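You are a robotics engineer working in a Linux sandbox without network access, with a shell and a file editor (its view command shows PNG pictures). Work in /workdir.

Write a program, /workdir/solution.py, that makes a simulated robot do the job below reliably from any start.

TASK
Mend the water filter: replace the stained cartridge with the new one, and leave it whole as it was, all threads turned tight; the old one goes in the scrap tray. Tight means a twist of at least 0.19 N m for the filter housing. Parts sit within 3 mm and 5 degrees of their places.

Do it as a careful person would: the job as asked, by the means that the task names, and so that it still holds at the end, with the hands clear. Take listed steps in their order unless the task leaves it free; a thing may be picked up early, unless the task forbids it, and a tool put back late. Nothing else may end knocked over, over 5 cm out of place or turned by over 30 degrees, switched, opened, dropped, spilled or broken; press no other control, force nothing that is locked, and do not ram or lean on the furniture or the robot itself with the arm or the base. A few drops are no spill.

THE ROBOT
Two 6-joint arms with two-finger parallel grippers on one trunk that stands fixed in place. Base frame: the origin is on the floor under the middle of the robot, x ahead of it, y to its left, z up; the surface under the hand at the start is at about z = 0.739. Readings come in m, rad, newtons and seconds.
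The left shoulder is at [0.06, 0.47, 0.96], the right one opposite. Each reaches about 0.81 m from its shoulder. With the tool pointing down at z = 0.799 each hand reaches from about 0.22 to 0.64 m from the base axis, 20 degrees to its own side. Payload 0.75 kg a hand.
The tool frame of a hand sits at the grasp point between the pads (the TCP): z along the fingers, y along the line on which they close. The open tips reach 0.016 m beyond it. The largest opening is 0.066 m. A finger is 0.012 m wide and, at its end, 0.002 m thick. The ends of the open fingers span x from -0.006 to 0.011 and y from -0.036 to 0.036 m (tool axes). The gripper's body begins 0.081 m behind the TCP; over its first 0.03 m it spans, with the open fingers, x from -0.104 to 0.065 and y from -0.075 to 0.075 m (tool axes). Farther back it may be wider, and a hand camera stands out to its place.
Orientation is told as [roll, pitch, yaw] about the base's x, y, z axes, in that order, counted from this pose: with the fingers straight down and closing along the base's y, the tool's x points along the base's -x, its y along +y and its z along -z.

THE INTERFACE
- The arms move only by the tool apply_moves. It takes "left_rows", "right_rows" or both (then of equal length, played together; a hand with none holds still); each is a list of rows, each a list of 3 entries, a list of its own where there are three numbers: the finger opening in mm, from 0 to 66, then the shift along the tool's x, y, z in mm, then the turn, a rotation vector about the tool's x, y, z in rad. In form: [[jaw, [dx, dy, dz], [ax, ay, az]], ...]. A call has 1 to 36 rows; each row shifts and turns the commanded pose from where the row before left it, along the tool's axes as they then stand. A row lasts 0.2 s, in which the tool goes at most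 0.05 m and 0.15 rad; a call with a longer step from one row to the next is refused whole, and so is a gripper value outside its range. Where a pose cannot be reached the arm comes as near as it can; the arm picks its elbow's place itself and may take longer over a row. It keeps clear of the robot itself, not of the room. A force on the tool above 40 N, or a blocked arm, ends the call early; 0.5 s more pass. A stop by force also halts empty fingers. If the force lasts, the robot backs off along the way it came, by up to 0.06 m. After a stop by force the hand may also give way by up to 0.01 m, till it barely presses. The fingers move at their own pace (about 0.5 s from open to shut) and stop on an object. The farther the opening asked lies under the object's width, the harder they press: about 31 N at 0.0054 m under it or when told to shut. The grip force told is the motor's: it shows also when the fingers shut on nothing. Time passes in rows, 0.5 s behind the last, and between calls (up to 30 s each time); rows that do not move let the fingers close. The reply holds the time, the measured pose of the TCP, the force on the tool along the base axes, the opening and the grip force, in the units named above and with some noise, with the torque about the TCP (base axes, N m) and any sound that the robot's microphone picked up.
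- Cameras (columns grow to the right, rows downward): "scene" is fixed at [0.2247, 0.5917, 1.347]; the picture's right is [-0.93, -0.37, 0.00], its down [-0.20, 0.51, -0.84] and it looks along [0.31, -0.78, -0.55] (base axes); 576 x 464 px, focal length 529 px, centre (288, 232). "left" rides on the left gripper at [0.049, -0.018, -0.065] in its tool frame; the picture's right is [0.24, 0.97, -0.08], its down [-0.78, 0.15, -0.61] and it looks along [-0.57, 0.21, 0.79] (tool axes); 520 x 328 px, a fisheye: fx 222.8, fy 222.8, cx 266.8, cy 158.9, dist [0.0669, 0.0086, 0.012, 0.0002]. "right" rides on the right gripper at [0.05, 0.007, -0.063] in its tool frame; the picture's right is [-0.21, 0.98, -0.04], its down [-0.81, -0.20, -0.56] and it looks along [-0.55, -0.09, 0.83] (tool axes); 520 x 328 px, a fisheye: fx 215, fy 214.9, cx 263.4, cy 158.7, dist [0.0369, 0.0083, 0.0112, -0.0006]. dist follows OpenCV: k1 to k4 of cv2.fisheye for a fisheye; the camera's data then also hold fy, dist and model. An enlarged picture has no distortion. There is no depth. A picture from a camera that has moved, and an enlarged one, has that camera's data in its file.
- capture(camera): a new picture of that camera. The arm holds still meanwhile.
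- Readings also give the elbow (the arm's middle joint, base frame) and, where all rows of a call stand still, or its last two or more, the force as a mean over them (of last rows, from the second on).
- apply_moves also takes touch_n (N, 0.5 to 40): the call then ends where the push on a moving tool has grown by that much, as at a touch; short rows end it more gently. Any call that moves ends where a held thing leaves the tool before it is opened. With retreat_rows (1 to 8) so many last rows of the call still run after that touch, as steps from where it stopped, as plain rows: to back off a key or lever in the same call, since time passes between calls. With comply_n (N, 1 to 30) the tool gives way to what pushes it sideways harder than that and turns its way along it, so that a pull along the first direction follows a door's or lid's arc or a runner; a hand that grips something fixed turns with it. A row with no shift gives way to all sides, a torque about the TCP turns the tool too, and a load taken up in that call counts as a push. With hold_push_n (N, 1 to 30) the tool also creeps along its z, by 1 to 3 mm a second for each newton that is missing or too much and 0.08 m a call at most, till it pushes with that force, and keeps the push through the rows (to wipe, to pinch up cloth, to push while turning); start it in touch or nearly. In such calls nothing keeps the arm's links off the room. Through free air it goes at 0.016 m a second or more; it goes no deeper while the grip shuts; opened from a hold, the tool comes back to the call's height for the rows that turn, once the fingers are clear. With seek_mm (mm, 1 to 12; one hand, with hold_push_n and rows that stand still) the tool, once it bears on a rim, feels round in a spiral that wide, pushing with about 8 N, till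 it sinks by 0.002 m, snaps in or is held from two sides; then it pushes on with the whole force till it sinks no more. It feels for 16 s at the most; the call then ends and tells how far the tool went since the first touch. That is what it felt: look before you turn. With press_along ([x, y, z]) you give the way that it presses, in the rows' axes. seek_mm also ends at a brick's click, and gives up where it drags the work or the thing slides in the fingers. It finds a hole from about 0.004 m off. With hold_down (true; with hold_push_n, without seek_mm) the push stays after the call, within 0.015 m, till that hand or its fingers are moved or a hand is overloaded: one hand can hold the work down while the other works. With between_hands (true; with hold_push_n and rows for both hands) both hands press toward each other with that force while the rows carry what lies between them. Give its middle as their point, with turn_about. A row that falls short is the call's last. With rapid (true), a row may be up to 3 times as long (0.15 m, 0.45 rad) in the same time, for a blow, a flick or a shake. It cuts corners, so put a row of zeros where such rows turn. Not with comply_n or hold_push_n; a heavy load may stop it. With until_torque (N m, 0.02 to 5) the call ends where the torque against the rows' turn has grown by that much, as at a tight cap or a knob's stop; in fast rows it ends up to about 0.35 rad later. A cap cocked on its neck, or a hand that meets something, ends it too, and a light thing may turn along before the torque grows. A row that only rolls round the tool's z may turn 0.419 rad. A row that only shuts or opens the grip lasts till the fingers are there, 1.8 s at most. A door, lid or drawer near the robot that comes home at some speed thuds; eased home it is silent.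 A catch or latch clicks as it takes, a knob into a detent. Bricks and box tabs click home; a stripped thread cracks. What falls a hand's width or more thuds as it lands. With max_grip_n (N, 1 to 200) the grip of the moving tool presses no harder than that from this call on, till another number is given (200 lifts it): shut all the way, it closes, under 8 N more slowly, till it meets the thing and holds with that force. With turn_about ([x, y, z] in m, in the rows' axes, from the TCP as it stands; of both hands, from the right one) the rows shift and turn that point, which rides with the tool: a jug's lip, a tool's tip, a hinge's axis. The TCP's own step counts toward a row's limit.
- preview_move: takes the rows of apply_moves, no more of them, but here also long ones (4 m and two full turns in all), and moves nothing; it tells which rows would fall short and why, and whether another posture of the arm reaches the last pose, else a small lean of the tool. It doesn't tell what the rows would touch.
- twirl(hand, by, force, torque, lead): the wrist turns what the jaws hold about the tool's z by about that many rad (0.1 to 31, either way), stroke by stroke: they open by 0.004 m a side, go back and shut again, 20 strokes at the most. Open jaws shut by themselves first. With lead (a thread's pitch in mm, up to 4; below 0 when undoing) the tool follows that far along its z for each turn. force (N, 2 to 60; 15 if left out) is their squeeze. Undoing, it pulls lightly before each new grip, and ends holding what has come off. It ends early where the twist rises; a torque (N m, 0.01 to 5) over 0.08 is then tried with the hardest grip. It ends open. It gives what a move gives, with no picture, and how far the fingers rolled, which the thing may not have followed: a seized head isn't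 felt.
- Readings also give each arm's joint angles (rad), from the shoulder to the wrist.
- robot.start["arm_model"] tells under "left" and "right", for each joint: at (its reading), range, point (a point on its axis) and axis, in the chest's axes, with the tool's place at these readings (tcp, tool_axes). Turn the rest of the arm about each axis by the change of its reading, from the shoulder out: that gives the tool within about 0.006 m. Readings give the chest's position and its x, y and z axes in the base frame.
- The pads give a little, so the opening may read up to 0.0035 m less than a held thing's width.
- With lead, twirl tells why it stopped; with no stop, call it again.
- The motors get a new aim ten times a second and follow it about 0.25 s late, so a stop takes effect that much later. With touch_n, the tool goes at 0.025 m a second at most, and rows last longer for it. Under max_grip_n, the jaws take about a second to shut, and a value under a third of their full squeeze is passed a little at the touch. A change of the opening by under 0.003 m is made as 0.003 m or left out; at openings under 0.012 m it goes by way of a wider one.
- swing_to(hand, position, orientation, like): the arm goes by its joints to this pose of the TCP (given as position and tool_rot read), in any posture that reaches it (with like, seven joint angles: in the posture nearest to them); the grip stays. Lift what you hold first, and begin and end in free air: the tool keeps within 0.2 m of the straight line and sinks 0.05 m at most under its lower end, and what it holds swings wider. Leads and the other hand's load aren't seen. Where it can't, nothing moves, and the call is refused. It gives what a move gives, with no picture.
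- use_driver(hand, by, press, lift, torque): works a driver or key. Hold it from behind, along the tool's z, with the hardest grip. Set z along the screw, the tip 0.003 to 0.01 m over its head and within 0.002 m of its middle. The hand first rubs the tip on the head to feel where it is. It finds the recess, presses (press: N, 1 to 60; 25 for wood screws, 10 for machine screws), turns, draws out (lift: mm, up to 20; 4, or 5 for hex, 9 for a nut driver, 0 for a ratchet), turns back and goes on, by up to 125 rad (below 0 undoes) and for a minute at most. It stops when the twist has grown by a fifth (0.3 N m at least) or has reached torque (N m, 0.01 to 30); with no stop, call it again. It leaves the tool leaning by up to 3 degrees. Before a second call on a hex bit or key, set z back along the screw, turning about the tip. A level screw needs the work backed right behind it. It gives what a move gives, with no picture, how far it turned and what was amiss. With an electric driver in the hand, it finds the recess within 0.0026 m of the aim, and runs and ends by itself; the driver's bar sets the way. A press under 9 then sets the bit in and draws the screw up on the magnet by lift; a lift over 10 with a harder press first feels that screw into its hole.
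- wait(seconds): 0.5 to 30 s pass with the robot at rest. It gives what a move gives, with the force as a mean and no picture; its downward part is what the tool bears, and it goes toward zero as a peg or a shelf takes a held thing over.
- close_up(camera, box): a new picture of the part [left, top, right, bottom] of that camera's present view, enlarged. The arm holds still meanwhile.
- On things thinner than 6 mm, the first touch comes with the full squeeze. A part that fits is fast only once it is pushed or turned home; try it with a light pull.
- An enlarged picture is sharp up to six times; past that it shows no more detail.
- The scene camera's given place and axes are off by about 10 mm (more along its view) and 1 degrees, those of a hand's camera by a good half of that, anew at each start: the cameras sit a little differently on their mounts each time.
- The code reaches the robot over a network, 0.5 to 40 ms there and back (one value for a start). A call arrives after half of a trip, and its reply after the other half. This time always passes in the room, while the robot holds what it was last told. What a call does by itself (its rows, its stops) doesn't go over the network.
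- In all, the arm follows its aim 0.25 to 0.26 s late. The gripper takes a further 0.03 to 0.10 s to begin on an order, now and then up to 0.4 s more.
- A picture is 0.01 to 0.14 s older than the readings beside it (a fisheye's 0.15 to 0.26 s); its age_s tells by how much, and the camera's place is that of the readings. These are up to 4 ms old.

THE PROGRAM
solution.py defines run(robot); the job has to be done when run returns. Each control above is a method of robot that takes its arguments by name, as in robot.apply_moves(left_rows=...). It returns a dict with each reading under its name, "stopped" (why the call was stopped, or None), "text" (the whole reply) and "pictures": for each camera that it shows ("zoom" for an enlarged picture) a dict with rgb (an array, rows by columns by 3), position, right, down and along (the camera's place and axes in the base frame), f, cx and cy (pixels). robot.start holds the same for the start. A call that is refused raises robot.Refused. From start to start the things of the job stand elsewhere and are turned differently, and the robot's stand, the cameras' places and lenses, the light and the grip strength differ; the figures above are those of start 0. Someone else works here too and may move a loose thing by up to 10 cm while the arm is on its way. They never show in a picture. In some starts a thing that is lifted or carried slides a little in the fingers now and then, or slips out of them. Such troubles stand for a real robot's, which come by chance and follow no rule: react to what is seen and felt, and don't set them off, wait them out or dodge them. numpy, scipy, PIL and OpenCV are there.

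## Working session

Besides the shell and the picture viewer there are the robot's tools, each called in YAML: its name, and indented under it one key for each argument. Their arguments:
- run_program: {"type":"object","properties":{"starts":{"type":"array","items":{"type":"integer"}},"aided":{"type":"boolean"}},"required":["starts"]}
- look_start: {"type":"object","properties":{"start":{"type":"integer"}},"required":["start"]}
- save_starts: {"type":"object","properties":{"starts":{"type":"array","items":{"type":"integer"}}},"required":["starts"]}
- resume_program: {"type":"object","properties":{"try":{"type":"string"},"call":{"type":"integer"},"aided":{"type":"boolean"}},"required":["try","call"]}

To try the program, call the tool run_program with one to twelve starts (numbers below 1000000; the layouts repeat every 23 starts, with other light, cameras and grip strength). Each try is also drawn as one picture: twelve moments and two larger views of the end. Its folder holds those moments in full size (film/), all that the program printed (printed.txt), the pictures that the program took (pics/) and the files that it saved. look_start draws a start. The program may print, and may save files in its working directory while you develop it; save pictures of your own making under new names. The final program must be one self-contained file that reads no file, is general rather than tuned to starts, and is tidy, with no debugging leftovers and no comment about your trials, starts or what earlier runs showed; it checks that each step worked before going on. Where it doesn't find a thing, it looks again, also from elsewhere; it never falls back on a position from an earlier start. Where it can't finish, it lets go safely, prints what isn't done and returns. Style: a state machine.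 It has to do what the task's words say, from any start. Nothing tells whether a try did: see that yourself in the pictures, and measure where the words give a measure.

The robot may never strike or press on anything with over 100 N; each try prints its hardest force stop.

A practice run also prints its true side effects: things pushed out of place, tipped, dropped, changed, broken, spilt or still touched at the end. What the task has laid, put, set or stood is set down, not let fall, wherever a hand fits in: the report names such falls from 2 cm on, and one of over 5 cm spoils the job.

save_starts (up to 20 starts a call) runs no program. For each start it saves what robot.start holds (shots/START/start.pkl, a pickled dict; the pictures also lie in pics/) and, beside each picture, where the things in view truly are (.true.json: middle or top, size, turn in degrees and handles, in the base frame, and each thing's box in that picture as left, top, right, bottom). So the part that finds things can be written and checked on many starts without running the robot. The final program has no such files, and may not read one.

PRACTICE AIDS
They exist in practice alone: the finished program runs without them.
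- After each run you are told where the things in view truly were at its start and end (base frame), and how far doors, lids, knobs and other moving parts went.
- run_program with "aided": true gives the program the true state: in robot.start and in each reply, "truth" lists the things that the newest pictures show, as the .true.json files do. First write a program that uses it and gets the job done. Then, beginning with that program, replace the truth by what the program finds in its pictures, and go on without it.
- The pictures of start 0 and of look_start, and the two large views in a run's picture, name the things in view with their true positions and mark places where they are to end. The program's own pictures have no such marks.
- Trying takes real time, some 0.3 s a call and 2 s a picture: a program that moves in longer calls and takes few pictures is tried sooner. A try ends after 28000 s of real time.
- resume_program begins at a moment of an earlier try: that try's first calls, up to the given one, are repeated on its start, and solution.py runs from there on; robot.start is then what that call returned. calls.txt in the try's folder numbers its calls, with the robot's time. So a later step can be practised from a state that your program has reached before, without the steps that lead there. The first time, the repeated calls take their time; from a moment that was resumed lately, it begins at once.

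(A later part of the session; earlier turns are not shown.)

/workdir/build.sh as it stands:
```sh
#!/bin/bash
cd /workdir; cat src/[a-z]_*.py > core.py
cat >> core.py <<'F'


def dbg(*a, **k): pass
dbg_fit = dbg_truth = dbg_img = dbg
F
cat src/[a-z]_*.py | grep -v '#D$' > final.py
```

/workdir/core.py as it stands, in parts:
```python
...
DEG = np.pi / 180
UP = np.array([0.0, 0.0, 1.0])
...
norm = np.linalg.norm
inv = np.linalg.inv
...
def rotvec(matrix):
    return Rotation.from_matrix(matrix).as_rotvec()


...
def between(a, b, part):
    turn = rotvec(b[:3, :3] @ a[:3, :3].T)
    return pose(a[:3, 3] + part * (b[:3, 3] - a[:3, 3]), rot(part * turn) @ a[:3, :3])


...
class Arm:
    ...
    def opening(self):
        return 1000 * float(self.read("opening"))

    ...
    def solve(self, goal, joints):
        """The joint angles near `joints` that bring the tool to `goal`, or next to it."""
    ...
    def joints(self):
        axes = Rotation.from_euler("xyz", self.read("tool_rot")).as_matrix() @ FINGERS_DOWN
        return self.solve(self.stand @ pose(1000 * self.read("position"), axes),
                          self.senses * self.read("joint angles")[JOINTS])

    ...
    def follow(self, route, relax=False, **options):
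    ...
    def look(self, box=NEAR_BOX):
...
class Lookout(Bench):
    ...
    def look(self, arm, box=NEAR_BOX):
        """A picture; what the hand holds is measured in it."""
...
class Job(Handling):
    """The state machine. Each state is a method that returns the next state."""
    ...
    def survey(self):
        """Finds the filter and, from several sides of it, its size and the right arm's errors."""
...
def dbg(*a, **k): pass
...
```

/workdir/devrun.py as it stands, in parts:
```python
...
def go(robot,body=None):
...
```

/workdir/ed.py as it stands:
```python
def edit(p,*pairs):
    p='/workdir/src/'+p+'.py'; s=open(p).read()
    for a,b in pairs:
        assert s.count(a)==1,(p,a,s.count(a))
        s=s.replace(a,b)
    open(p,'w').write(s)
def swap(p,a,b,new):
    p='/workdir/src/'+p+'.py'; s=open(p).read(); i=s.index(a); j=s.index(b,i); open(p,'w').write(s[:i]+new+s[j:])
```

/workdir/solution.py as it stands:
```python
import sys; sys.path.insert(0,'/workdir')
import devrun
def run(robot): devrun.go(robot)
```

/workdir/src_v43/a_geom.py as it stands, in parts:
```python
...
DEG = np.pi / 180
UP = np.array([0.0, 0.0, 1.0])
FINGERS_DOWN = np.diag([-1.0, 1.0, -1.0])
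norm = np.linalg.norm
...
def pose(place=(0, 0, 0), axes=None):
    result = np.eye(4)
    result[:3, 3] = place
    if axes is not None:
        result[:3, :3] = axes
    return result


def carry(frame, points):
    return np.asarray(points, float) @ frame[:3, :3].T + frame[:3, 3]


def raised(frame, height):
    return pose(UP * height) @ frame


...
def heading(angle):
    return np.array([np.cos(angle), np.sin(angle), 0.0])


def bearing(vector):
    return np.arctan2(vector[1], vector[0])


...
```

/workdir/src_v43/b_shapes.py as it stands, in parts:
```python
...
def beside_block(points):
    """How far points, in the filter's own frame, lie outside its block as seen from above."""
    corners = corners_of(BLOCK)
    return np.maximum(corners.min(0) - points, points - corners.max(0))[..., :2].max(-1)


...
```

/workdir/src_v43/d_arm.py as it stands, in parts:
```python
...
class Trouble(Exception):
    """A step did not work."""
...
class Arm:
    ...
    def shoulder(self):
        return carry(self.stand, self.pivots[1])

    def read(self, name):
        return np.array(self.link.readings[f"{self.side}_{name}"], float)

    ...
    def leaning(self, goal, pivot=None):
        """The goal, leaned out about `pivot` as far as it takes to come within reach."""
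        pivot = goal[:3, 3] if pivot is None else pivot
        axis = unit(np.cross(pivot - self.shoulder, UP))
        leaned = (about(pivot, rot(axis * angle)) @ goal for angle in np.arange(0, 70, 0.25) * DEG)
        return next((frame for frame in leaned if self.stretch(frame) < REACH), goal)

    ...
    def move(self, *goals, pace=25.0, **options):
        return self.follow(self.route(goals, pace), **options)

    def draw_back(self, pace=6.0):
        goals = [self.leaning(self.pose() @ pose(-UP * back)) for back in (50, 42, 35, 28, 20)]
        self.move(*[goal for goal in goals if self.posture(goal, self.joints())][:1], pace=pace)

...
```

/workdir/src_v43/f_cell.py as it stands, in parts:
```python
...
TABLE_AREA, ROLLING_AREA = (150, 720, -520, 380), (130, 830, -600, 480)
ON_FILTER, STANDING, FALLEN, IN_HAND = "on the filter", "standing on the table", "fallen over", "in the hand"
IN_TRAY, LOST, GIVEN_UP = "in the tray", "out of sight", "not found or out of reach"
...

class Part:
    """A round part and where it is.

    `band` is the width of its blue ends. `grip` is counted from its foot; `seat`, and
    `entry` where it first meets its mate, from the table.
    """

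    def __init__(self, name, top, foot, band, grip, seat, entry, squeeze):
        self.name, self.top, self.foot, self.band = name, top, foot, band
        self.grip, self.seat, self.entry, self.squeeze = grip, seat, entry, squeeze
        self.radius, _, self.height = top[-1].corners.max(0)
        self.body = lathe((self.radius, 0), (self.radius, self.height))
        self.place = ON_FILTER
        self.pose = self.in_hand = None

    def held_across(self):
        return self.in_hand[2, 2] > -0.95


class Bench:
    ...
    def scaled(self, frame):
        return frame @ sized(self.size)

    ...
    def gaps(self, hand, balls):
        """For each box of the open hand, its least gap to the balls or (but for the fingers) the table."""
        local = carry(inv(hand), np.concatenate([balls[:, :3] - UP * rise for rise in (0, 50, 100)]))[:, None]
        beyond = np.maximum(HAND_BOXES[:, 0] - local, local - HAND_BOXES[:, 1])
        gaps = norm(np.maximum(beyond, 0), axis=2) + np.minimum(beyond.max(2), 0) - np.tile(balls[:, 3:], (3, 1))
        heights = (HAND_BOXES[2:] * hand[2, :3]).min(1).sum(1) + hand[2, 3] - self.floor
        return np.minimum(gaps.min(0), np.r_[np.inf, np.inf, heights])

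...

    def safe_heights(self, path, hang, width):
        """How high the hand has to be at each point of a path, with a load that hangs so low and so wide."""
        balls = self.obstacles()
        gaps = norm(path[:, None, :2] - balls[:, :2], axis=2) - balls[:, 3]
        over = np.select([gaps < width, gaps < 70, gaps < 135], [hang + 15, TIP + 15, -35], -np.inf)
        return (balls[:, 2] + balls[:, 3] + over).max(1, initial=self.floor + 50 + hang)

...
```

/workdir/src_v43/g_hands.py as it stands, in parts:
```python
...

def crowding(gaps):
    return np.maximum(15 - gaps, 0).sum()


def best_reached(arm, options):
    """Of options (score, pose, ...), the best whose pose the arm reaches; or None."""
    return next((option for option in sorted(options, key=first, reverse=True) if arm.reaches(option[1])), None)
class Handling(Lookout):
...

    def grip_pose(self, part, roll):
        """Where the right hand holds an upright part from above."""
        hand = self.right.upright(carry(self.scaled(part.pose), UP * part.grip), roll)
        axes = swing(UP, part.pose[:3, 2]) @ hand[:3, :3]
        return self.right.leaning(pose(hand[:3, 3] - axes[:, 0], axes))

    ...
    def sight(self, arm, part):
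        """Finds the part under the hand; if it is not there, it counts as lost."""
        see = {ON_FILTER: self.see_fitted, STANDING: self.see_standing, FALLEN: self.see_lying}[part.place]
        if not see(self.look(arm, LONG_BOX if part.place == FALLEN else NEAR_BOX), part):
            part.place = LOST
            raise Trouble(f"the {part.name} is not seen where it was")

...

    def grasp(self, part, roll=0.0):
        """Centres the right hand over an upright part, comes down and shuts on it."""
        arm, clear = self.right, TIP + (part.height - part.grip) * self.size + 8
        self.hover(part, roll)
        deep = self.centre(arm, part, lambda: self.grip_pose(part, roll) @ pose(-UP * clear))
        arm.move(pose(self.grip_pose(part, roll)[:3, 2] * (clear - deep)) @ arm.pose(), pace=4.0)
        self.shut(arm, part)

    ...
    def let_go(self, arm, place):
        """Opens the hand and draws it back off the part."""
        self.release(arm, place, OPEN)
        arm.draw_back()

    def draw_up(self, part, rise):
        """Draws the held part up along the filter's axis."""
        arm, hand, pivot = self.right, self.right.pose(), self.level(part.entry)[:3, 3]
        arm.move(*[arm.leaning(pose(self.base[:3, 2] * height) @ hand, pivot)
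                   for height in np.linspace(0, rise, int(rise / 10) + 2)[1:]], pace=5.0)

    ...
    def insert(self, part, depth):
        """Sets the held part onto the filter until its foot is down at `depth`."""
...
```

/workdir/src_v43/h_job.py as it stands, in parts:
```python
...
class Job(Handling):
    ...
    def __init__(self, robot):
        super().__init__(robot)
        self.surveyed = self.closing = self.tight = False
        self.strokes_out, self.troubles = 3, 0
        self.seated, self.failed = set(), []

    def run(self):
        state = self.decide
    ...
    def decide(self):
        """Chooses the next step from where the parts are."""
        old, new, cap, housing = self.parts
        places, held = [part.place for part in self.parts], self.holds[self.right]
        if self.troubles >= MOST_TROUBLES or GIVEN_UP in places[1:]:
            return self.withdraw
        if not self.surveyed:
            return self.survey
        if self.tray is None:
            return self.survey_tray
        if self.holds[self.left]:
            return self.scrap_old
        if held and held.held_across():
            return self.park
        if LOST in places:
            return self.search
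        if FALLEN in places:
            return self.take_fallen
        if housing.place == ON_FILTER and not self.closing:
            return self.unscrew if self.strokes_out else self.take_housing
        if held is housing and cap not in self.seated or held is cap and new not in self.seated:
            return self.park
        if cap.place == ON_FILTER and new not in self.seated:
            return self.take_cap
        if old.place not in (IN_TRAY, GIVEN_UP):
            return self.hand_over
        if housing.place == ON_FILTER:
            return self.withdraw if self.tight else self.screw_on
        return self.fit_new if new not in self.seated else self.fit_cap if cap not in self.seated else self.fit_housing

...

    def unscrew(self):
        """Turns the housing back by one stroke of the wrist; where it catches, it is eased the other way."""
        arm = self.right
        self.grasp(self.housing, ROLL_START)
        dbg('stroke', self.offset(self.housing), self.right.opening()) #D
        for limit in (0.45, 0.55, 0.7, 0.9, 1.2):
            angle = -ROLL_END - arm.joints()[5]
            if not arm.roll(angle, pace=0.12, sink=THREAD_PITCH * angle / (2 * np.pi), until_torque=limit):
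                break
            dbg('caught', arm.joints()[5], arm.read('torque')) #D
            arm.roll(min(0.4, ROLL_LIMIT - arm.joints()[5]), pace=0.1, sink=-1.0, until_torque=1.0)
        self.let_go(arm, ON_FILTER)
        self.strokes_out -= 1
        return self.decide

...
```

```bash
cd /workdir && cat ed.py && python - <<'F'
from ed import *
edit('f_cell',
('''    def safe_heights(self, path, hang, width):''',
'''    def nearer_place(self):
        """The nearest place within the right hand's easy reach where the table is bare for the filter."""
        def gaps(place):
            return beside_block(carry(inv(self.scaled(pose(place, self.base[:3, :3]))), self.ground))

        here = self.base[:3, 3]
        under, taken = np.r_[self.right.shoulder[:2], here[2]], (self.room < 0) & (gaps(here) > 15)
        places = [under + EASY_REACH * heading(bearing(here - under) + turn * DEG) for turn in range(-8, 9)]
        return min(places, key=lambda place: norm(place - here) + crowding(gaps(place)[taken] - 25) / 15)

    def safe_heights(self, path, hang, width):'''),
('''ON_FILTER, STANDING, FALLEN, IN_HAND =''','''EASY_REACH, FAR_REACH = 548.0, 573.0
ON_FILTER, STANDING, FALLEN, IN_HAND ='''),
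('''class Part:
''','''def crowding(gaps):
    return np.maximum(15 - gaps, 0).sum()


class Part:
'''))
edit('g_hands',
('''def crowding(gaps):
    return np.maximum(15 - gaps, 0).sum()


''',''),
('''    def grip_pose(self, part, roll):
        """Where the right hand holds an upright part from above."""
''','''    def grip_pose(self, part, roll, onward=np.zeros(3)):
        """Where the right hand holds an upright part from above, so that it can take it this far onward."""
'''),
('''        return self.right.leaning(pose(hand[:3, 3] - axes[:, 0], axes))''',
'''        return self.right.leaning(pose(-onward) @ self.right.leaning(pose(hand[:3, 3] - axes[:, 0] + onward, axes)))'''),
('''    def grasp(self, part, roll=0.0):''','''    def grasp(self, part, roll=0.0, onward=np.zeros(3)):'''),
('''lambda: self.grip_pose(part, roll) @ pose(-UP * clear))
        arm.move(pose(self.grip_pose(part, roll)[:3, 2]''','''lambda: self.grip_pose(part, roll, onward) @ pose(-UP * clear))
        arm.move(pose(self.grip_pose(part, roll, onward)[:3, 2]'''),
('''    def draw_up(self, part, rise):''','''    def slide_filter(self, place):
        """Slides the closed filter by its housing, with its weight eased, until it is seen at `place`."""
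        arm = self.right
        for _ in range(3):
            self.grasp(self.housing, onward=(place - self.base[:3, 3]) * (1, 1, 0))
            hand, shift = arm.pose(), pose((place - self.base[:3, 3]) * (1, 1, 0))
            arm.move(raised(hand, 6), raised(shift @ hand, 6), shift @ hand, pace=2.5)
            dbg('slid filter', shift[:3, 3], arm.pose()[:3, 3] - hand[:3, 3], arm.read('force')) #D
            self.base = shift @ self.base
            self.let_go(arm, ON_FILTER)
            self.sight(arm, self.housing)
            dbg('filter at', self.base[:3, 3], place, bearing(self.base[:3, 0]) / DEG); dbg_truth() #D
            if norm((place - self.base[:3, 3])[:2]) < 12:
                return
        raise Trouble("the filter does not slide")

    def draw_up(self, part, rise):'''))
edit('h_job',
('''        self.seated, self.failed = set(), []
''','''        self.seated, self.failed = set(), []
        self.own_place = None
'''),
('''        if housing.place == ON_FILTER and not self.closing:
''','''        if housing.place == ON_FILTER and not self.closing:
            if self.strokes_out == 3 and norm((self.base[:3, 3] - self.right.shoulder)[:2]) > FAR_REACH:
                return self.draw_near
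'''),
('''            return self.withdraw if self.tight else self.screw_on
''','''            return self.screw_on if not self.tight else self.withdraw if self.own_place is None else self.put_back
'''),
('''    def unscrew(self):''','''    def draw_near(self):
        """Slides a filter that stands too far out to where the hand can be upright over it."""
        if self.own_place is None:
            self.own_place = self.base[:3, 3]
        self.slide_filter(self.nearer_place())
        return self.decide

    def put_back(self):
        self.slide_filter(self.own_place)
        self.own_place = None
        return self.decide

    def unscrew(self):'''))
F
./build.sh; cat > slidesol.py <<'F'
import sys; sys.path.insert(0,'/workdir')
import devrun, core
def body(rb):
    J=core.Job(rb)
    for s in (J.survey,J.survey_tray,J.draw_near,J.put_back,J.withdraw):
        core.dbg('==',s.__name__); s(); core.dbg_truth()
def run(robot): devrun.go(robot,body)
F
cp slidesol.py solution.py
```

```text
def edit(p,*pairs):
    p='/workdir/src/'+p+'.py'; s=open(p).read()
    for a,b in pairs:
        assert s.count(a)==1,(p,a,s.count(a))
        s=s.replace(a,b)
    open(p,'w').write(s)
def swap(p,a,b,new):
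    p='/workdir/src/'+p+'.py'; s=open(p).read(); i=s.index(a); j=s.index(b,i); open(p,'w').write(s[:i]+new+s[j:])
```

run_program:
  starts: [12,35,16]
  aided: true

```text
start 12: the program ran to its end; ended at 136 s after 100 calls; force stops 0; side effects: wf base was pushed out of place; picture: runs/046_start12/film.png
truly, at the start (base frame, m): new cartridge middle [0.424, -0.122, 0.801], turned -37.0 degrees; filter housing middle [0.437, 0.039, 0.848], turned -97.0 degrees; stained cartridge middle [0.437, 0.039, 0.836], turned -97.0 degrees; scrap top [0.556, 0.314, 0.747], turned -95.0 degrees; water filter middle [0.454, 0.1, 0.845], turned -97.0 degrees; scrap tray middle [0.556, 0.314, 0.76], turned -95.0 degrees
truly, at the end (base frame, m): new cartridge middle [0.424, -0.122, 0.801], turned -37.0 degrees; filter housing middle [0.373, -0.017, 0.849], turned -100.0 degrees; stained cartridge middle [0.373, -0.017, 0.836], turned -105.0 degrees; scrap top [0.556, 0.314, 0.747], turned -95.0 degrees; water filter middle [0.398, 0.042, 0.845], turned -105.0 degrees; scrap tray middle [0.556, 0.314, 0.76], turned -95.0 degrees; leaflet middle [0.75, 0.093, 0.879], turned -87.0 degrees; top nut middle [0.417, 0.558, 0.752], turned -127.0 degrees
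FAILED Trouble('the filter does not slide')

start 35: the program ran to its end; ended at 141 s after 104 calls; force stops 0; side effects: wf base was pushed out of place; picture: runs/046_start35/film.png
truly, at the start (base frame, m): new cartridge middle [0.424, -0.122, 0.801], turned -37.0 degrees; filter housing middle [0.437, 0.039, 0.848], turned -97.0 degrees; stained cartridge middle [0.437, 0.039, 0.836], turned -97.0 degrees; scrap top [0.556, 0.314, 0.747], turned -95.0 degrees; water filter middle [0.454, 0.1, 0.845], turned -97.0 degrees
truly, at the end (base frame, m): new cartridge middle [0.424, -0.122, 0.801], turned -37.0 degrees; filter housing middle [0.373, -0.018, 0.849], turned -101.0 degrees; stained cartridge middle [0.373, -0.018, 0.836], turned -106.0 degrees; scrap top [0.556, 0.314, 0.747], turned -95.0 degrees; water filter middle [0.398, 0.041, 0.845], turned -106.0 degrees; scrap tray middle [0.556, 0.314, 0.76], turned -95.0 degrees; leaflet middle [0.75, 0.093, 0.879], turned -87.0 degrees; top nut middle [0.417, 0.558, 0.752], turned -127.0 degrees
FAILED Trouble('the filter does not slide')

start 16: the program ran to its end; ended at 80 s after 62 calls; force stops 0; side effects: none; picture: runs/046_start16/film.png
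truly, at the start (base frame, m): new cartridge middle [0.399, -0.185, 0.796], turned 73.0 degrees; filter housing middle [0.491, -0.088, 0.844], turned -82.0 degrees; stained cartridge middle [0.491, -0.088, 0.831], turned -82.0 degrees; scrap top [0.556, 0.204, 0.743], turned -85.0 degrees; water filter middle [0.491, -0.024, 0.841], turned -82.0 degrees; scrap tray middle [0.556, 0.204, 0.757], turned -85.0 degrees
truly, at the end (base frame, m): new cartridge middle [0.399, -0.185, 0.796], turned 73.0 degrees; filter housing middle [0.486, -0.093, 0.844], turned -75.0 degrees; stained cartridge middle [0.486, -0.092, 0.831], turned -79.0 degrees; scrap top [0.556, 0.204, 0.743], turned -85.0 degrees; water filter middle [0.485, -0.029, 0.841], turned -80.0 degrees; leaflet middle [0.81, 0.019, 0.868], turned -89.0 degrees; scrap tray middle [0.556, 0.204, 0.757], turned -85.0 degrees; thrust collar middle [0.429, 0.527, 0.745], turned -109.0 degrees; top nut middle [0.528, 0.481, 0.748], turned -71.0 degrees
FAILED Trouble('the housing is not seen where it was')
```

```bash
cd /workdir && for s in 12 16; do sed -n '/== draw_near/,$p' runs/046_start$s/dbg.txt | cut -c1-160 | grep -v "File\|^    [a-z(]\|true stained\|true new" | head -60; done; tail -22 runs/046_start16/dbg.txt | grep pic
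```

```text
== draw_near
  grasp miss [-12.39  -4.04 -19.94] [-0.07 -4.07 11.68]
  grasp miss [-4.36  3.38  0.89] [ 0.24  0.25 -0.13]
  grasp miss [-1.05  2.82 -1.49] [-0.24 -0.45 -0.24]
  grasp miss [ 1.78 -2.93  1.18] [0.11 0.09 0.09]
  grasp miss [-1.29  0.17  1.14] [0.11 0.21 0.07]
slid filter [-83.88 -47.44  -0.  ] [-63.77 -56.74  -0.48] [11.5  7.3  3.6]
filter at [370.35 -13.21 744.15] [349.95  -4.97 744.28] -103.39708902826548
   true filter housing [0.374, -0.016, 0.849] -99.0 0 [0.779, 0.918]
   true water filter [0.398, 0.043, 0.845] -105.0 0 [0.743, 0.947]
  grasp miss [  1.54   0.08 -31.25] [-0.1  -0.63  5.09]
  grasp miss [-0.41 -1.62  6.5 ] [0.04 0.97 0.11]
  grasp miss [ 0.66 -0.55  0.99] [ 0.01 -0.18  0.26]
slid filter [-21.33   7.43   0.  ] [-1.84 -0.07  0.27] [11.6  6.8  4.9]
filter at [370.79 -11.63 743.71] [349.95  -4.97 744.28] -103.45741974301244
  grasp miss [  1.87  -2.4  -34.64] [-0.25 -0.5   2.56]
  grasp miss [0.27 1.52 6.09] [ 0.23  0.63 -0.14]
  grasp miss [-0.84  0.4   0.42] [-0.21  0.11 -0.  ]
slid filter [-20.98   6.96   0.  ] [-2.24 -1.37  0.18] [12.2 10.   0. ]
filter at [369.89 -12.61 743.64] [349.95  -4.97 744.28] -103.97660196142732
   true filter housing [0.373, -0.017, 0.849] -100.0 0 [0.779, 0.918]
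   true water filter [0.398, 0.042, 0.845] -105.0 0 [0.743, 0.947]
Traceback (most recent call last):
core.Trouble: the filter does not slide

== draw_near
  grasp miss [ -0.27   0.64 -23.02] [-0.65 -4.63  0.28]
  grasp miss [-3.72 -4.02 -0.52] [-0.1  -0.59  0.07]
  grasp miss [2.29 2.57 5.06] [ 0.07  0.88 -0.26]
  grasp miss [-1.15 -0.9  -2.  ] [-0.31 -0.55 -0.23]
slid filter [ -7.79 -46.53  -0.  ] [-19.82 -18.2    7.81] [10.1 17.   4.5]
Traceback (most recent call last):
core.Trouble: the housing is not seen where it was

   true filter housing [0.486, -0.093, 0.844] -75.0 0 [0.774, 0.913]
   true water filter [0.485, -0.029, 0.841] -80.0 0 [0.739, 0.942]
    pic 17 filter NONE
```

View /workdir/runs/046_start12/film.png

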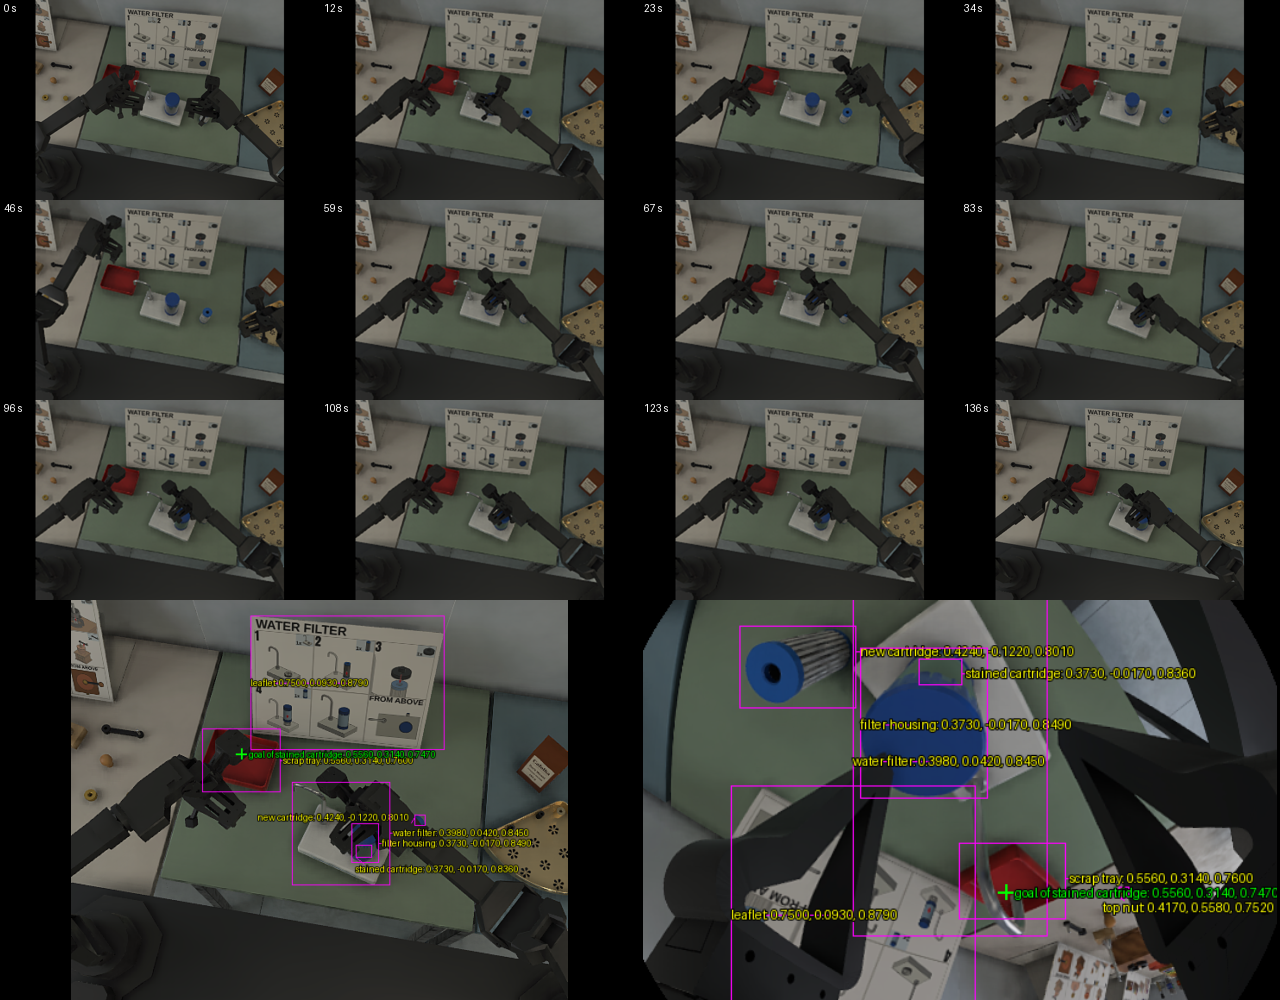

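```bash
cd /workdir && cat > solution.py <<'F'
import sys; sys.path.insert(0,'/workdir')
import devrun, core
from core import *
def body(rb):
    J=core.Job(rb); a=J.right
    J.survey()
    J.grasp(J.housing); hand=a.pose(); shift=pose((J.nearer_place()-J.base[:3,3])*(1,1,0))
    def rep(tag):
        a.look(); core.dbg(tag,a.pose()[:3,3]-hand[:3,3],rotvec(a.pose()[:3,:3]@hand[:3,:3].T)/DEG,a.read('force'),a.read('torque'),a.opening()); core.dbg_truth('water filter','filter housing')
    rep('gripped')
    goals=[raised(hand,10),raised(hand,20),raised(hand,30),raised(between(hand,shift@hand,.5),30),raised(shift@hand,30),raised(shift@hand,15),shift@hand]
    j=a.joints()
    for g in goals:
        n=a.solve(g,j+a.slack)-a.slack
        a.follow(list(np.linspace(j,n,10))); j=n
        rep(str(g[:3,3]-hand[:3,3]))
    J.let_go(a,ON_FILTER); rep('open')
def run(robot): devrun.go(robot,body)
F
```

```text
(no output)
```

run_program:
  starts: [12,16]
  aided: true

```text
start 12: the program ran to its end; ended at 78 s after 66 calls; force stops 0; side effects: wf base was pushed out of place; picture: runs/047_start12/film.png
truly, at the start (base frame, m): new cartridge middle [0.424, -0.122, 0.801], turned -37.0 degrees; filter housing middle [0.437, 0.039, 0.848], turned -97.0 degrees; stained cartridge middle [0.437, 0.039, 0.836], turned -97.0 degrees; scrap top [0.556, 0.314, 0.747], turned -95.0 degrees; water filter middle [0.454, 0.1, 0.845], turned -97.0 degrees; scrap tray middle [0.556, 0.314, 0.76], turned -95.0 degrees
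truly, at the end (base frame, m): new cartridge middle [0.424, -0.122, 0.801], turned -37.0 degrees; filter housing middle [0.369, -0.017, 0.849], turned -100.0 degrees; stained cartridge middle [0.369, -0.017, 0.836], turned -107.0 degrees; scrap top [0.556, 0.314, 0.747], turned -95.0 degrees; water filter middle [0.396, 0.041, 0.845], turned -107.0 degrees; scrap tray middle [0.556, 0.314, 0.76], turned -95.0 degrees; leaflet middle [0.75, 0.093, 0.879], turned -87.0 degrees; top nut middle [0.417, 0.558, 0.752], turned -127.0 degrees

start 16: the program ran to its end; ended at 70 s after 60 calls; force stops 0; side effects: none; picture: runs/047_start16/film.png
truly, at the start (base frame, m): new cartridge middle [0.399, -0.185, 0.796], turned 73.0 degrees; filter housing middle [0.491, -0.088, 0.844], turned -82.0 degrees; stained cartridge middle [0.491, -0.088, 0.831], turned -82.0 degrees; scrap top [0.556, 0.204, 0.743], turned -85.0 degrees; water filter middle [0.491, -0.024, 0.841], turned -82.0 degrees; scrap tray middle [0.556, 0.204, 0.757], turned -85.0 degrees
truly, at the end (base frame, m): new cartridge middle [0.398, -0.185, 0.796], turned 73.0 degrees; filter housing middle [0.472, -0.108, 0.844], turned -84.0 degrees; stained cartridge middle [0.472, -0.108, 0.831], turned -85.0 degrees; scrap top [0.556, 0.204, 0.743], turned -85.0 degrees; water filter middle [0.476, -0.044, 0.841], turned -85.0 degrees; leaflet middle [0.81, 0.019, 0.868], turned -89.0 degrees; scrap tray middle [0.556, 0.204, 0.757], turned -85.0 degrees; thrust collar middle [0.429, 0.527, 0.745], turned -109.0 degrees; top nut middle [0.528, 0.481, 0.748], turned -71.0 degrees
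```

```bash
cd /workdir && for s in 12 16; do sed -n '/^gripped/,$p' runs/047_start$s/dbg.txt | cut -c1-170; done
```

```text
gripped [0. 0. 0.] [0. 0. 0.] [-4.8 -6.5  1.8] [-0.28 -0.49 -0.27] 61.1
   true filter housing [0.437, 0.039, 0.848] -97.0 0 [0.779, 0.918]
   true water filter [0.454, 0.1, 0.845] -97.0 0 [0.743, 0.947]
[ 0.  0. 10.] [-0.32  0.03  0.18] [-0.47  0.33  0.05] [-1.  -1.6 -7.5] [-0.04 -0.6  -0.1 ] 61.1
   true filter housing [0.437, 0.039, 0.849] -97.0 0 [0.779, 0.918]
   true water filter [0.454, 0.1, 0.845] -97.0 0 [0.743, 0.947]
[ 0.  0. 20.] [-1.44 -1.31  0.14] [-1.45  1.02  0.24] [ -1.   -1.3 -14. ] [-0.05 -0.51 -0.08] 61.1
   true filter housing [0.436, 0.037, 0.849] -97.0 0 [0.779, 0.918]
   true water filter [0.452, 0.099, 0.845] -97.0 0 [0.743, 0.947]
[ 0.  0. 30.] [-3.76 -3.87  0.39] [-2.55  1.95  0.12] [  0.1  -1.1 -17.5] [-0.06 -0.38 -0.11] 61.1
   true filter housing [0.433, 0.034, 0.849] -97.0 0 [0.779, 0.918]
   true water filter [0.45, 0.096, 0.845] -97.0 0 [0.743, 0.947]
[-41.17 -23.99  30.  ] [-27.14 -31.48   0.21] [-1.54  1.34 -2.71] [18.  20.3 -4.9] [-0.02 -0.14 -0.3 ] 61.1
   true filter housing [0.41, 0.008, 0.849] -100.0 0 [0.779, 0.918]
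   true water filter [0.43, 0.069, 0.845] -100.0 0 [0.743, 0.947]
[-82.34 -47.98  30.  ] [-67.03 -56.07  -0.21] [-1.75  1.36 -2.94] [17.1 20.1 -8.8] [-0.01 -0.12 -0.29] 61.1
   true filter housing [0.37, -0.016, 0.849] -100.0 0 [0.779, 0.918]
   true water filter [0.397, 0.042, 0.845] -107.0 0 [0.743, 0.947]
[-82.34 -47.98  15.  ] [-68.78 -56.96   0.1 ] [-0.8   0.63 -3.05] [ 9.2  6.1 -0.4] [ 0.16  0.36 -0.18] 61.1
   true filter housing [0.369, -0.017, 0.849] -100.0 0 [0.779, 0.918]
   true water filter [0.396, 0.041, 0.845] -107.0 0 [0.743, 0.948]
[-82.34 -47.98   0.  ] [-68.22 -57.21  -0.06] [-0.    0.16 -3.06] [ 5.3 -1.3  9.6] [-0.1   0.23 -0.33] 61.1
   true filter housing [0.369, -0.017, 0.849] -100.0 0 [0.779, 0.918]
   true water filter [0.396, 0.041, 0.845] -107.0 0 [0.743, 0.947]
open [-96.33 -58.97  41.06] [-0.55  0.43  0.43] [ 0.3  1.2 -1.8] [ 0.03 -0.07  0.04] 65.9
   true filter housing [0.369, -0.017, 0.849] -100.0 0 [0.779, 0.918]
   true water filter [0.396, 0.041, 0.845] -107.0 0 [0.743, 0.947]
gripped [ 0.  0. -0.] [-0. -0.  0.] [7.6 5.9 0.9] [-0.16  0.02  0.05] 60.699999999999996
   true filter housing [0.491, -0.088, 0.844] -82.0 0 [0.774, 0.913]
   true water filter [0.491, -0.024, 0.841] -82.0 0 [0.739, 0.942]
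[ 0.  0. 10.] [-0.56 -0.33  0.18] [-0.43  0.45 -0.44] [  5.2   2.9 -10.7] [ 0.04 -0.01 -0.04] 60.699999999999996
   true filter housing [0.49, -0.089, 0.844] -82.0 0 [0.774, 0.913]
   true water filter [0.491, -0.025, 0.841] -82.0 0 [0.739, 0.942]
[ 0.  0. 20.] [-4.22 -1.21  0.56] [-1.38  2.15 -1.59] [ -8.6  -5.4 -21.2] [ 0.11 -0.09 -0.2 ] 60.699999999999996
   true filter housing [0.487, -0.091, 0.844] -84.0 0 [0.775, 0.913]
   true water filter [0.489, -0.027, 0.841] -84.0 0 [0.739, 0.943]
[ 0.  0. 30.] [-5.96  0.84  7.44] [-1.83  2.43  0.09] [ -1.4  -0.6 -19.2] [-0.16 -0.14  0.06] 60.699999999999996
   true filter housing [0.488, -0.09, 0.846] -83.0 1 [0.776, 0.916]
   true water filter [0.49, -0.026, 0.842] -83.0 1 [0.738, 0.946]
[ -9.61 -14.55  30.  ] [-11.21  -7.3    8.9 ] [-0.65  0.81  0.43] [19.9 18.8 -4.9] [-0.42 -0.44  0.  ] 60.699999999999996
   true filter housing [0.483, -0.095, 0.847] -83.0 3 [0.775, 0.918]
   true water filter [0.484, -0.031, 0.844] -83.0 3 [0.739, 0.95]
[-19.21 -29.09  30.  ] [-22.36 -19.27   8.2 ] [-0.32  0.92 -0.18] [19.  19.8 -6.6] [-0.25 -0.27 -0.13] 60.699999999999996
   true filter housing [0.471, -0.107, 0.846] -84.0 2 [0.775, 0.916]
   true water filter [0.473, -0.043, 0.843] -85.0 2 [0.739, 0.947]
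[-19.21 -29.09  15.  ] [-21.28 -20.65   7.64] [ 0.76  0.11 -0.51] [12.  11.5 -0.4] [ 0.21  0.2  -0.16] 60.699999999999996
   true filter housing [0.471, -0.108, 0.845] -84.0 1 [0.775, 0.914]
   true water filter [0.474, -0.044, 0.842] -85.0 1 [0.739, 0.944]
[-19.21 -29.09   0.  ] [-19.55 -20.63   6.83] [ 1.42 -0.68 -0.46] [6.9 8.2 8.5] [ 0.06  0.21 -0.11] 60.699999999999996
   true filter housing [0.472, -0.108, 0.844] -84.0 0 [0.774, 0.913]
   true water filter [0.476, -0.044, 0.841] -85.0 0 [0.739, 0.942]
open [-24.01 -27.49  46.96] [ 0.14  0.67 -0.07] [-0.8  0.1 -1.6] [ 0.07 -0.05 -0.01] 66.0
   true filter housing [0.472, -0.108, 0.844] -84.0 0 [0.774, 0.913]
   true water filter [0.476, -0.044, 0.841] -85.0 0 [0.739, 0.942]
```

```bash
cd /workdir && python - <<'F'
from ed import *
edit('f_cell',('548.0, 573.0','555.0, 597.0'))
swap('g_hands','    def slide_filter(','    def draw_up(','''    def slide_filter(self, place):
        """Slides the closed filter by its housing to `place`, with its weight eased, and sees where it got to."""
        arm, start = self.right, self.base[:3, 3]
        self.grasp(self.housing, onward=(place - start) * LEVEL)
        hand, shift, asked = arm.pose()[:3, 3], place - self.base[:3, 3], UP * 22
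        arm.shift(asked)
        for part in np.linspace(0, 1, 7)[1:]:
            miss = (hand + part * shift - arm.pose()[:3, 3]) * LEVEL
            arm.shift(miss)
            asked = asked + miss
            dbg('slide', part * shift, arm.pose()[:3, 3] - hand, asked, arm.read('force')) #D
        arm.shift(arm.pose()[:3, 3] - hand - asked)
        self.base = pose((arm.pose()[:3, 3] - hand) * LEVEL) @ self.base
        self.let_go(arm, ON_FILTER)
        self.sight(arm, self.housing)
        dbg('filter at', self.base[:3, 3], place, bearing(self.base[:3, 0]) / DEG) #D
        if norm((self.base[:3, 3] - start) * LEVEL) < 5:
            raise Trouble("the filter does not slide")

''')
edit('a_geom',('UP = np.array([0.0, 0.0, 1.0])\n','UP, LEVEL = np.array([0.0, 0.0, 1.0]), np.array([1.0, 1.0, 0.0])\n'))
edit('d_arm',('''    def draw_back(self''','''    def shift(self, vector):
        self.move(pose(vector) @ self.pose(), pace=3.0)

    def draw_back(self'''))
edit('h_job',('''        self.slide_filter(self.own_place)
        self.own_place = None
''','''        """Slides the filter back to where it stood."""
        self.slide_filter(self.own_place)
        if norm((self.base[:3, 3] - self.own_place) * LEVEL) < 15:
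            self.own_place = None
'''))
F
sed -i 's/\* (1, 1, 0)/* LEVEL/g' src/[f-h]_*.py; grep -n "(1, 1, 0)" src/*.py; ./build.sh; cp slidesol.py solution.py
```

```text
(no output)
```

run_program:
  starts: [12,35]
  aided: true

```text
start 12: the program ran to its end; ended at 121 s after 91 calls; force stops 0; side effects: none; picture: runs/048_start12/film.png
truly, at the start (base frame, m): new cartridge middle [0.424, -0.122, 0.801], turned -37.0 degrees; filter housing middle [0.437, 0.039, 0.848], turned -97.0 degrees; stained cartridge middle [0.437, 0.039, 0.836], turned -97.0 degrees; scrap top [0.556, 0.314, 0.747], turned -95.0 degrees; water filter middle [0.454, 0.1, 0.845], turned -97.0 degrees; scrap tray middle [0.556, 0.314, 0.76], turned -95.0 degrees
truly, at the end (base frame, m): new cartridge middle [0.424, -0.122, 0.801], turned -37.0 degrees; filter housing middle [0.416, 0.01, 0.848], turned -88.0 degrees; stained cartridge middle [0.416, 0.01, 0.836], turned -90.0 degrees; scrap top [0.556, 0.314, 0.747], turned -95.0 degrees; water filter middle [0.423, 0.073, 0.845], turned -88.0 degrees; leaflet middle [0.75, 0.093, 0.879], turned -87.0 degrees; scrap tray middle [0.556, 0.314, 0.76], turned -95.0 degrees; top nut middle [0.417, 0.558, 0.752], turned -127.0 degrees
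FAILED Trouble('the housing is not seen where it was')

start 35: the program ran to its end; ended at 146 s after 106 calls; force stops 0; side effects: none; picture: runs/048_start35/film.png
truly, at the start (base frame, m): new cartridge middle [0.424, -0.122, 0.801], turned -37.0 degrees; filter housing middle [0.437, 0.039, 0.848], turned -97.0 degrees; stained cartridge middle [0.437, 0.039, 0.836], turned -97.0 degrees; scrap top [0.556, 0.314, 0.747], turned -95.0 degrees; water filter middle [0.454, 0.1, 0.845], turned -97.0 degrees
truly, at the end (base frame, m): new cartridge middle [0.424, -0.122, 0.801], turned -37.0 degrees; filter housing middle [0.426, 0.001, 0.848], turned -88.0 degrees; stained cartridge middle [0.426, 0.001, 0.836], turned -92.0 degrees; scrap top [0.556, 0.314, 0.747], turned -95.0 degrees; water filter middle [0.433, 0.064, 0.845], turned -88.0 degrees; leaflet middle [0.75, 0.093, 0.879], turned -87.0 degrees; scrap tray middle [0.556, 0.314, 0.76], turned -95.0 degrees; top nut middle [0.417, 0.558, 0.752], turned -127.0 degrees
FAILED Trouble('the housing is not seen where it was')
```

```bash
cd /workdir && for s in 12 35; do sed -n '/== draw_near/,$p' runs/048_start$s/dbg.txt | cut -c1-160 | grep -v "File\|^    [a-z(]\|true stained\|grasp miss" | head -60; done
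```

```text
== draw_near
slide [-11.98  -7.68  -0.02] [-5.21 -8.25 -0.01] [-10.15  -6.09  22.  ] [13.9 18.4 -5.6]
slide [-23.95 -15.36  -0.03] [-15.99 -20.45  -0.01] [-28.89 -13.2   22.  ] [14.4 16.  -6.8]
slide [-35.93 -23.04  -0.05] [-28.72 -29.2    0.06] [-48.82 -15.79  22.  ] [14.6 15.1 -7.5]
slide [-47.9  -30.72  -0.07] [-41.95 -36.07   0.74] [-68.01 -17.31  22.  ] [16.  13.7 -8. ]
slide [-59.88 -38.4   -0.08] [-57.21 -41.34   1.33] [-85.94 -19.64  22.  ] [15.1 11.9 -8.4]
slide [-71.85 -46.08  -0.1 ] [-70.74 -46.1    1.46] [-100.58  -24.37   22.  ] [14.9 11.9 -7.3]
filter at [367.88  -4.2  745.17] [361.87  -4.26 745.55] -99.65438302925781
   true filter housing [0.371, -0.006, 0.849] -99.0 0 [0.779, 0.918]
   true water filter [0.392, 0.054, 0.845] -101.0 0 [0.743, 0.947]
== put_back
slide [10.73  8.08  0.07] [ 7.16  9.35 14.36] [14.42 13.49 22.  ] [-11.7 -16.5  -2.5]
slide [21.45 16.17  0.15] [28.85 11.64 18.65] [28.71 20.31 22.  ] [-10.5 -17.   -0.6]
slide [32.18 24.25  0.22] [37.49 22.44 25.89] [32.03 32.92 22.  ] [-11.8 -20.5   4.9]
slide [42.9  32.33  0.29] [42.86 32.63 24.44] [37.44 42.82 22.  ] [-11.2 -19.5   2.9]
slide [53.63 40.42  0.36] [50.54 43.46 23.81] [48.21 50.61 22.  ] [-10.4 -17.5   0.8]
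slide [64.35 48.5   0.44] [61.71 52.52 25.15] [62.03 55.64 22.  ] [ -9.7 -14.4   1.4]
Traceback (most recent call last):
core.Trouble: the housing is not seen where it was

   true filter housing [0.416, 0.01, 0.848] -88.0 0 [0.779, 0.918]
   true water filter [0.423, 0.073, 0.845] -88.0 0 [0.743, 0.947]
== draw_near
slide [-13.43  -6.99  -0.03] [-5.79 -8.65 -0.05] [-11.77  -5.68  22.  ] [14.7 18.9 -5.2]
slide [-26.86 -13.98  -0.06] [-17.24 -20.03  -0.19] [-32.85 -11.    22.  ] [16.6 17.4 -6.4]
slide [-40.29 -20.97  -0.09] [-31.27 -28.03   0.42] [-55.89 -11.95  22.  ] [16.3 14.6 -7.1]
slide [-53.72 -27.96  -0.12] [-47.14 -34.3    1.04] [-78.34 -11.89  22.  ] [15.9 11.7 -8.3]
slide [-67.15 -34.95  -0.15] [-62.73 -38.26   1.29] [-98.34 -12.54  22.  ] [16.  12.  -8.4]
slide [-80.57 -41.94  -0.18] [-80.1  -42.75   1.57] [-116.18  -16.23   22.  ] [13.8  8.3 -8.3]
filter at [360.33  -0.82 747.51] [352.83   1.26 748.07] -105.1174335885103
   true filter housing [0.364, -0.004, 0.849] -99.0 0 [0.779, 0.918]
   true water filter [0.39, 0.055, 0.845] -106.0 0 [0.743, 0.947]
== put_back
slide [11.8   7.52  0.1 ] [ 6.1  11.01 15.11] [16.54 12.9  22.  ] [-12.  -16.2  -1.8]
slide [23.6  15.04  0.19] [15.87 21.4  24.3 ] [34.04 16.93 22.  ] [-14.8 -18.    4.2]
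slide [35.4  22.56  0.29] [40.4  17.53  4.76] [53.57 18.08 22.  ] [ -8.2  -9.  -11.8]
slide [47.2  30.08  0.39] [49.69 28.52 12.44] [60.38 30.63 22.  ] [-12.  -15.9  -5. ]
slide [59.   37.6   0.48] [58.51 39.21 20.82] [69.69 39.7  22.  ] [-13.9 -18.9  -0.5]
slide [70.8  45.12  0.58] [78.4  40.76 25.34] [81.98 45.61 22.  ] [ -9.2 -13.3   2.1]
Traceback (most recent call last):
core.Trouble: the housing is not seen where it was

   true filter housing [0.426, 0.001, 0.848] -88.0 0 [0.779, 0.918]
   true water filter [0.433, 0.064, 0.845] -88.0 0 [0.743, 0.947]
```

```bash
cd /workdir && python - <<'F'
from ed import *
edit('g_hands',('''    def slide_filter(self, place):
        """Slides the closed filter by its housing to `place`, with its weight eased, and sees where it got to."""''',
'''    def slide_filter(self, place, rise):
        """Slides the closed filter by its housing to `place`; the hand aims higher by `rise`, lest it tip."""'''),
('UP * 22\n','UP * rise\n'))
edit('h_job',('self.nearer_place())','self.nearer_place(), 22.0)'),('slide_filter(self.own_place)','slide_filter(self.own_place, -5.0)'))
F
./build.sh; cp slidesol.py solution.py
```

```text
(no output)
```

run_program:
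  starts: [12,35]
  aided: true

```text
start 12: the program ran to its end; ended at 124 s after 95 calls; force stops 0; side effects: none; picture: runs/049_start12/film.png
truly, at the start (base frame, m): new cartridge middle [0.424, -0.122, 0.801], turned -37.0 degrees; filter housing middle [0.437, 0.039, 0.848], turned -97.0 degrees; stained cartridge middle [0.437, 0.039, 0.836], turned -97.0 degrees; scrap top [0.556, 0.314, 0.747], turned -95.0 degrees; water filter middle [0.454, 0.1, 0.845], turned -97.0 degrees; scrap tray middle [0.556, 0.314, 0.76], turned -95.0 degrees
truly, at the end (base frame, m): new cartridge middle [0.424, -0.122, 0.801], turned -37.0 degrees; filter housing middle [0.431, 0.033, 0.849], turned -88.0 degrees; stained cartridge middle [0.431, 0.033, 0.836], turned -93.0 degrees; scrap top [0.556, 0.314, 0.747], turned -95.0 degrees; water filter middle [0.443, 0.096, 0.845], turned -93.0 degrees; leaflet middle [0.75, 0.093, 0.879], turned -87.0 degrees; scrap tray middle [0.556, 0.314, 0.76], turned -95.0 degrees; top nut middle [0.417, 0.558, 0.752], turned -127.0 degrees
FAILED Trouble('the housing is not seen where it was')

start 35: the program ran to its end; ended at 129 s after 98 calls; force stops 0; side effects: none; picture: runs/049_start35/film.png
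truly, at the start (base frame, m): new cartridge middle [0.424, -0.122, 0.801], turned -37.0 degrees; filter housing middle [0.437, 0.039, 0.848], turned -97.0 degrees; stained cartridge middle [0.437, 0.039, 0.836], turned -97.0 degrees; scrap top [0.556, 0.314, 0.747], turned -95.0 degrees; water filter middle [0.454, 0.1, 0.845], turned -97.0 degrees
truly, at the end (base frame, m): new cartridge middle [0.424, -0.122, 0.801], turned -37.0 degrees; filter housing middle [0.42, 0.021, 0.849], turned -85.0 degrees; stained cartridge middle [0.42, 0.021, 0.836], turned -91.0 degrees; scrap top [0.556, 0.314, 0.747], turned -95.0 degrees; water filter middle [0.43, 0.084, 0.845], turned -91.0 degrees; leaflet middle [0.75, 0.093, 0.879], turned -87.0 degrees; scrap tray middle [0.556, 0.314, 0.76], turned -95.0 degrees; top nut middle [0.417, 0.558, 0.752], turned -127.0 degrees
FAILED Trouble('the housing is not seen where it was')
```

```bash
cd /workdir && for s in 12 35; do sed -n '/== put_back/,$p' runs/049_start$s/dbg.txt | cut -c1-160 | grep -v "File\|^    [a-z(]\|true stained\|grasp miss" | head -60; done
```

```text
== put_back
slide [10.67  8.36  0.13] [ 5.18  4.19 -0.36] [10.47  8.27 -5.  ] [-13.8 -20.    9.7]
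slide [21.34 16.72  0.26] [20.51 17.58 -1.39] [26.63 20.79 -5.  ] [-13.8 -20.7   6.8]
slide [32.01 25.08  0.39] [28.07 26.18 -1.33] [38.14 28.29 -5.  ] [-15.8 -21.6   8.1]
slide [42.68 33.44  0.51] [45.18 33.16 -1.26] [52.74 35.55 -5.  ] [-15.9 -20.8   5.1]
slide [53.35 41.8   0.64] [54.55 41.59 -1.6 ] [60.92 44.19 -5.  ] [-14.4 -20.6   5.4]
slide [64.02 50.16  0.77] [63.83 48.92 -1.55] [70.39 52.77 -5.  ] [-15.7 -21.6   5.5]
Traceback (most recent call last):
core.Trouble: the housing is not seen where it was

   true filter housing [0.431, 0.033, 0.849] -88.0 0 [0.779, 0.918]
   true water filter [0.443, 0.096, 0.845] -93.0 0 [0.743, 0.947]
== put_back
slide [11.19  8.47  0.09] [ 4.81  3.45 -1.44] [10.99  8.37 -5.  ] [-16.2 -22.1  12.4]
slide [22.38 16.94  0.19] [24.57 17.35 -2.38] [28.56 21.85 -5.  ] [-15.6 -23.3   9.9]
slide [33.57 25.41  0.28] [37.29 21.98 -3.54] [37.56 29.91 -5.  ] [-14.6 -23.3   8.6]
slide [44.76 33.88  0.38] [48.22 33.5  -4.1 ] [45.04 41.8  -5.  ] [-12.4 -20.3   6.3]
slide [55.96 42.35  0.47] [57.77 43.02 -4.36] [52.78 50.65 -5.  ] [ -9.1 -14.5   2.2]
slide [67.15 50.82  0.56] [67.73 52.16 -5.81] [62.16 58.45 -5.  ] [-3.2 -5.8  8.7]
Traceback (most recent call last):
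core.Trouble: the housing is not seen where it was

   true filter housing [0.42, 0.021, 0.849] -85.0 0 [0.779, 0.918]
   true water filter [0.43, 0.084, 0.845] -91.0 0 [0.743, 0.947]
```

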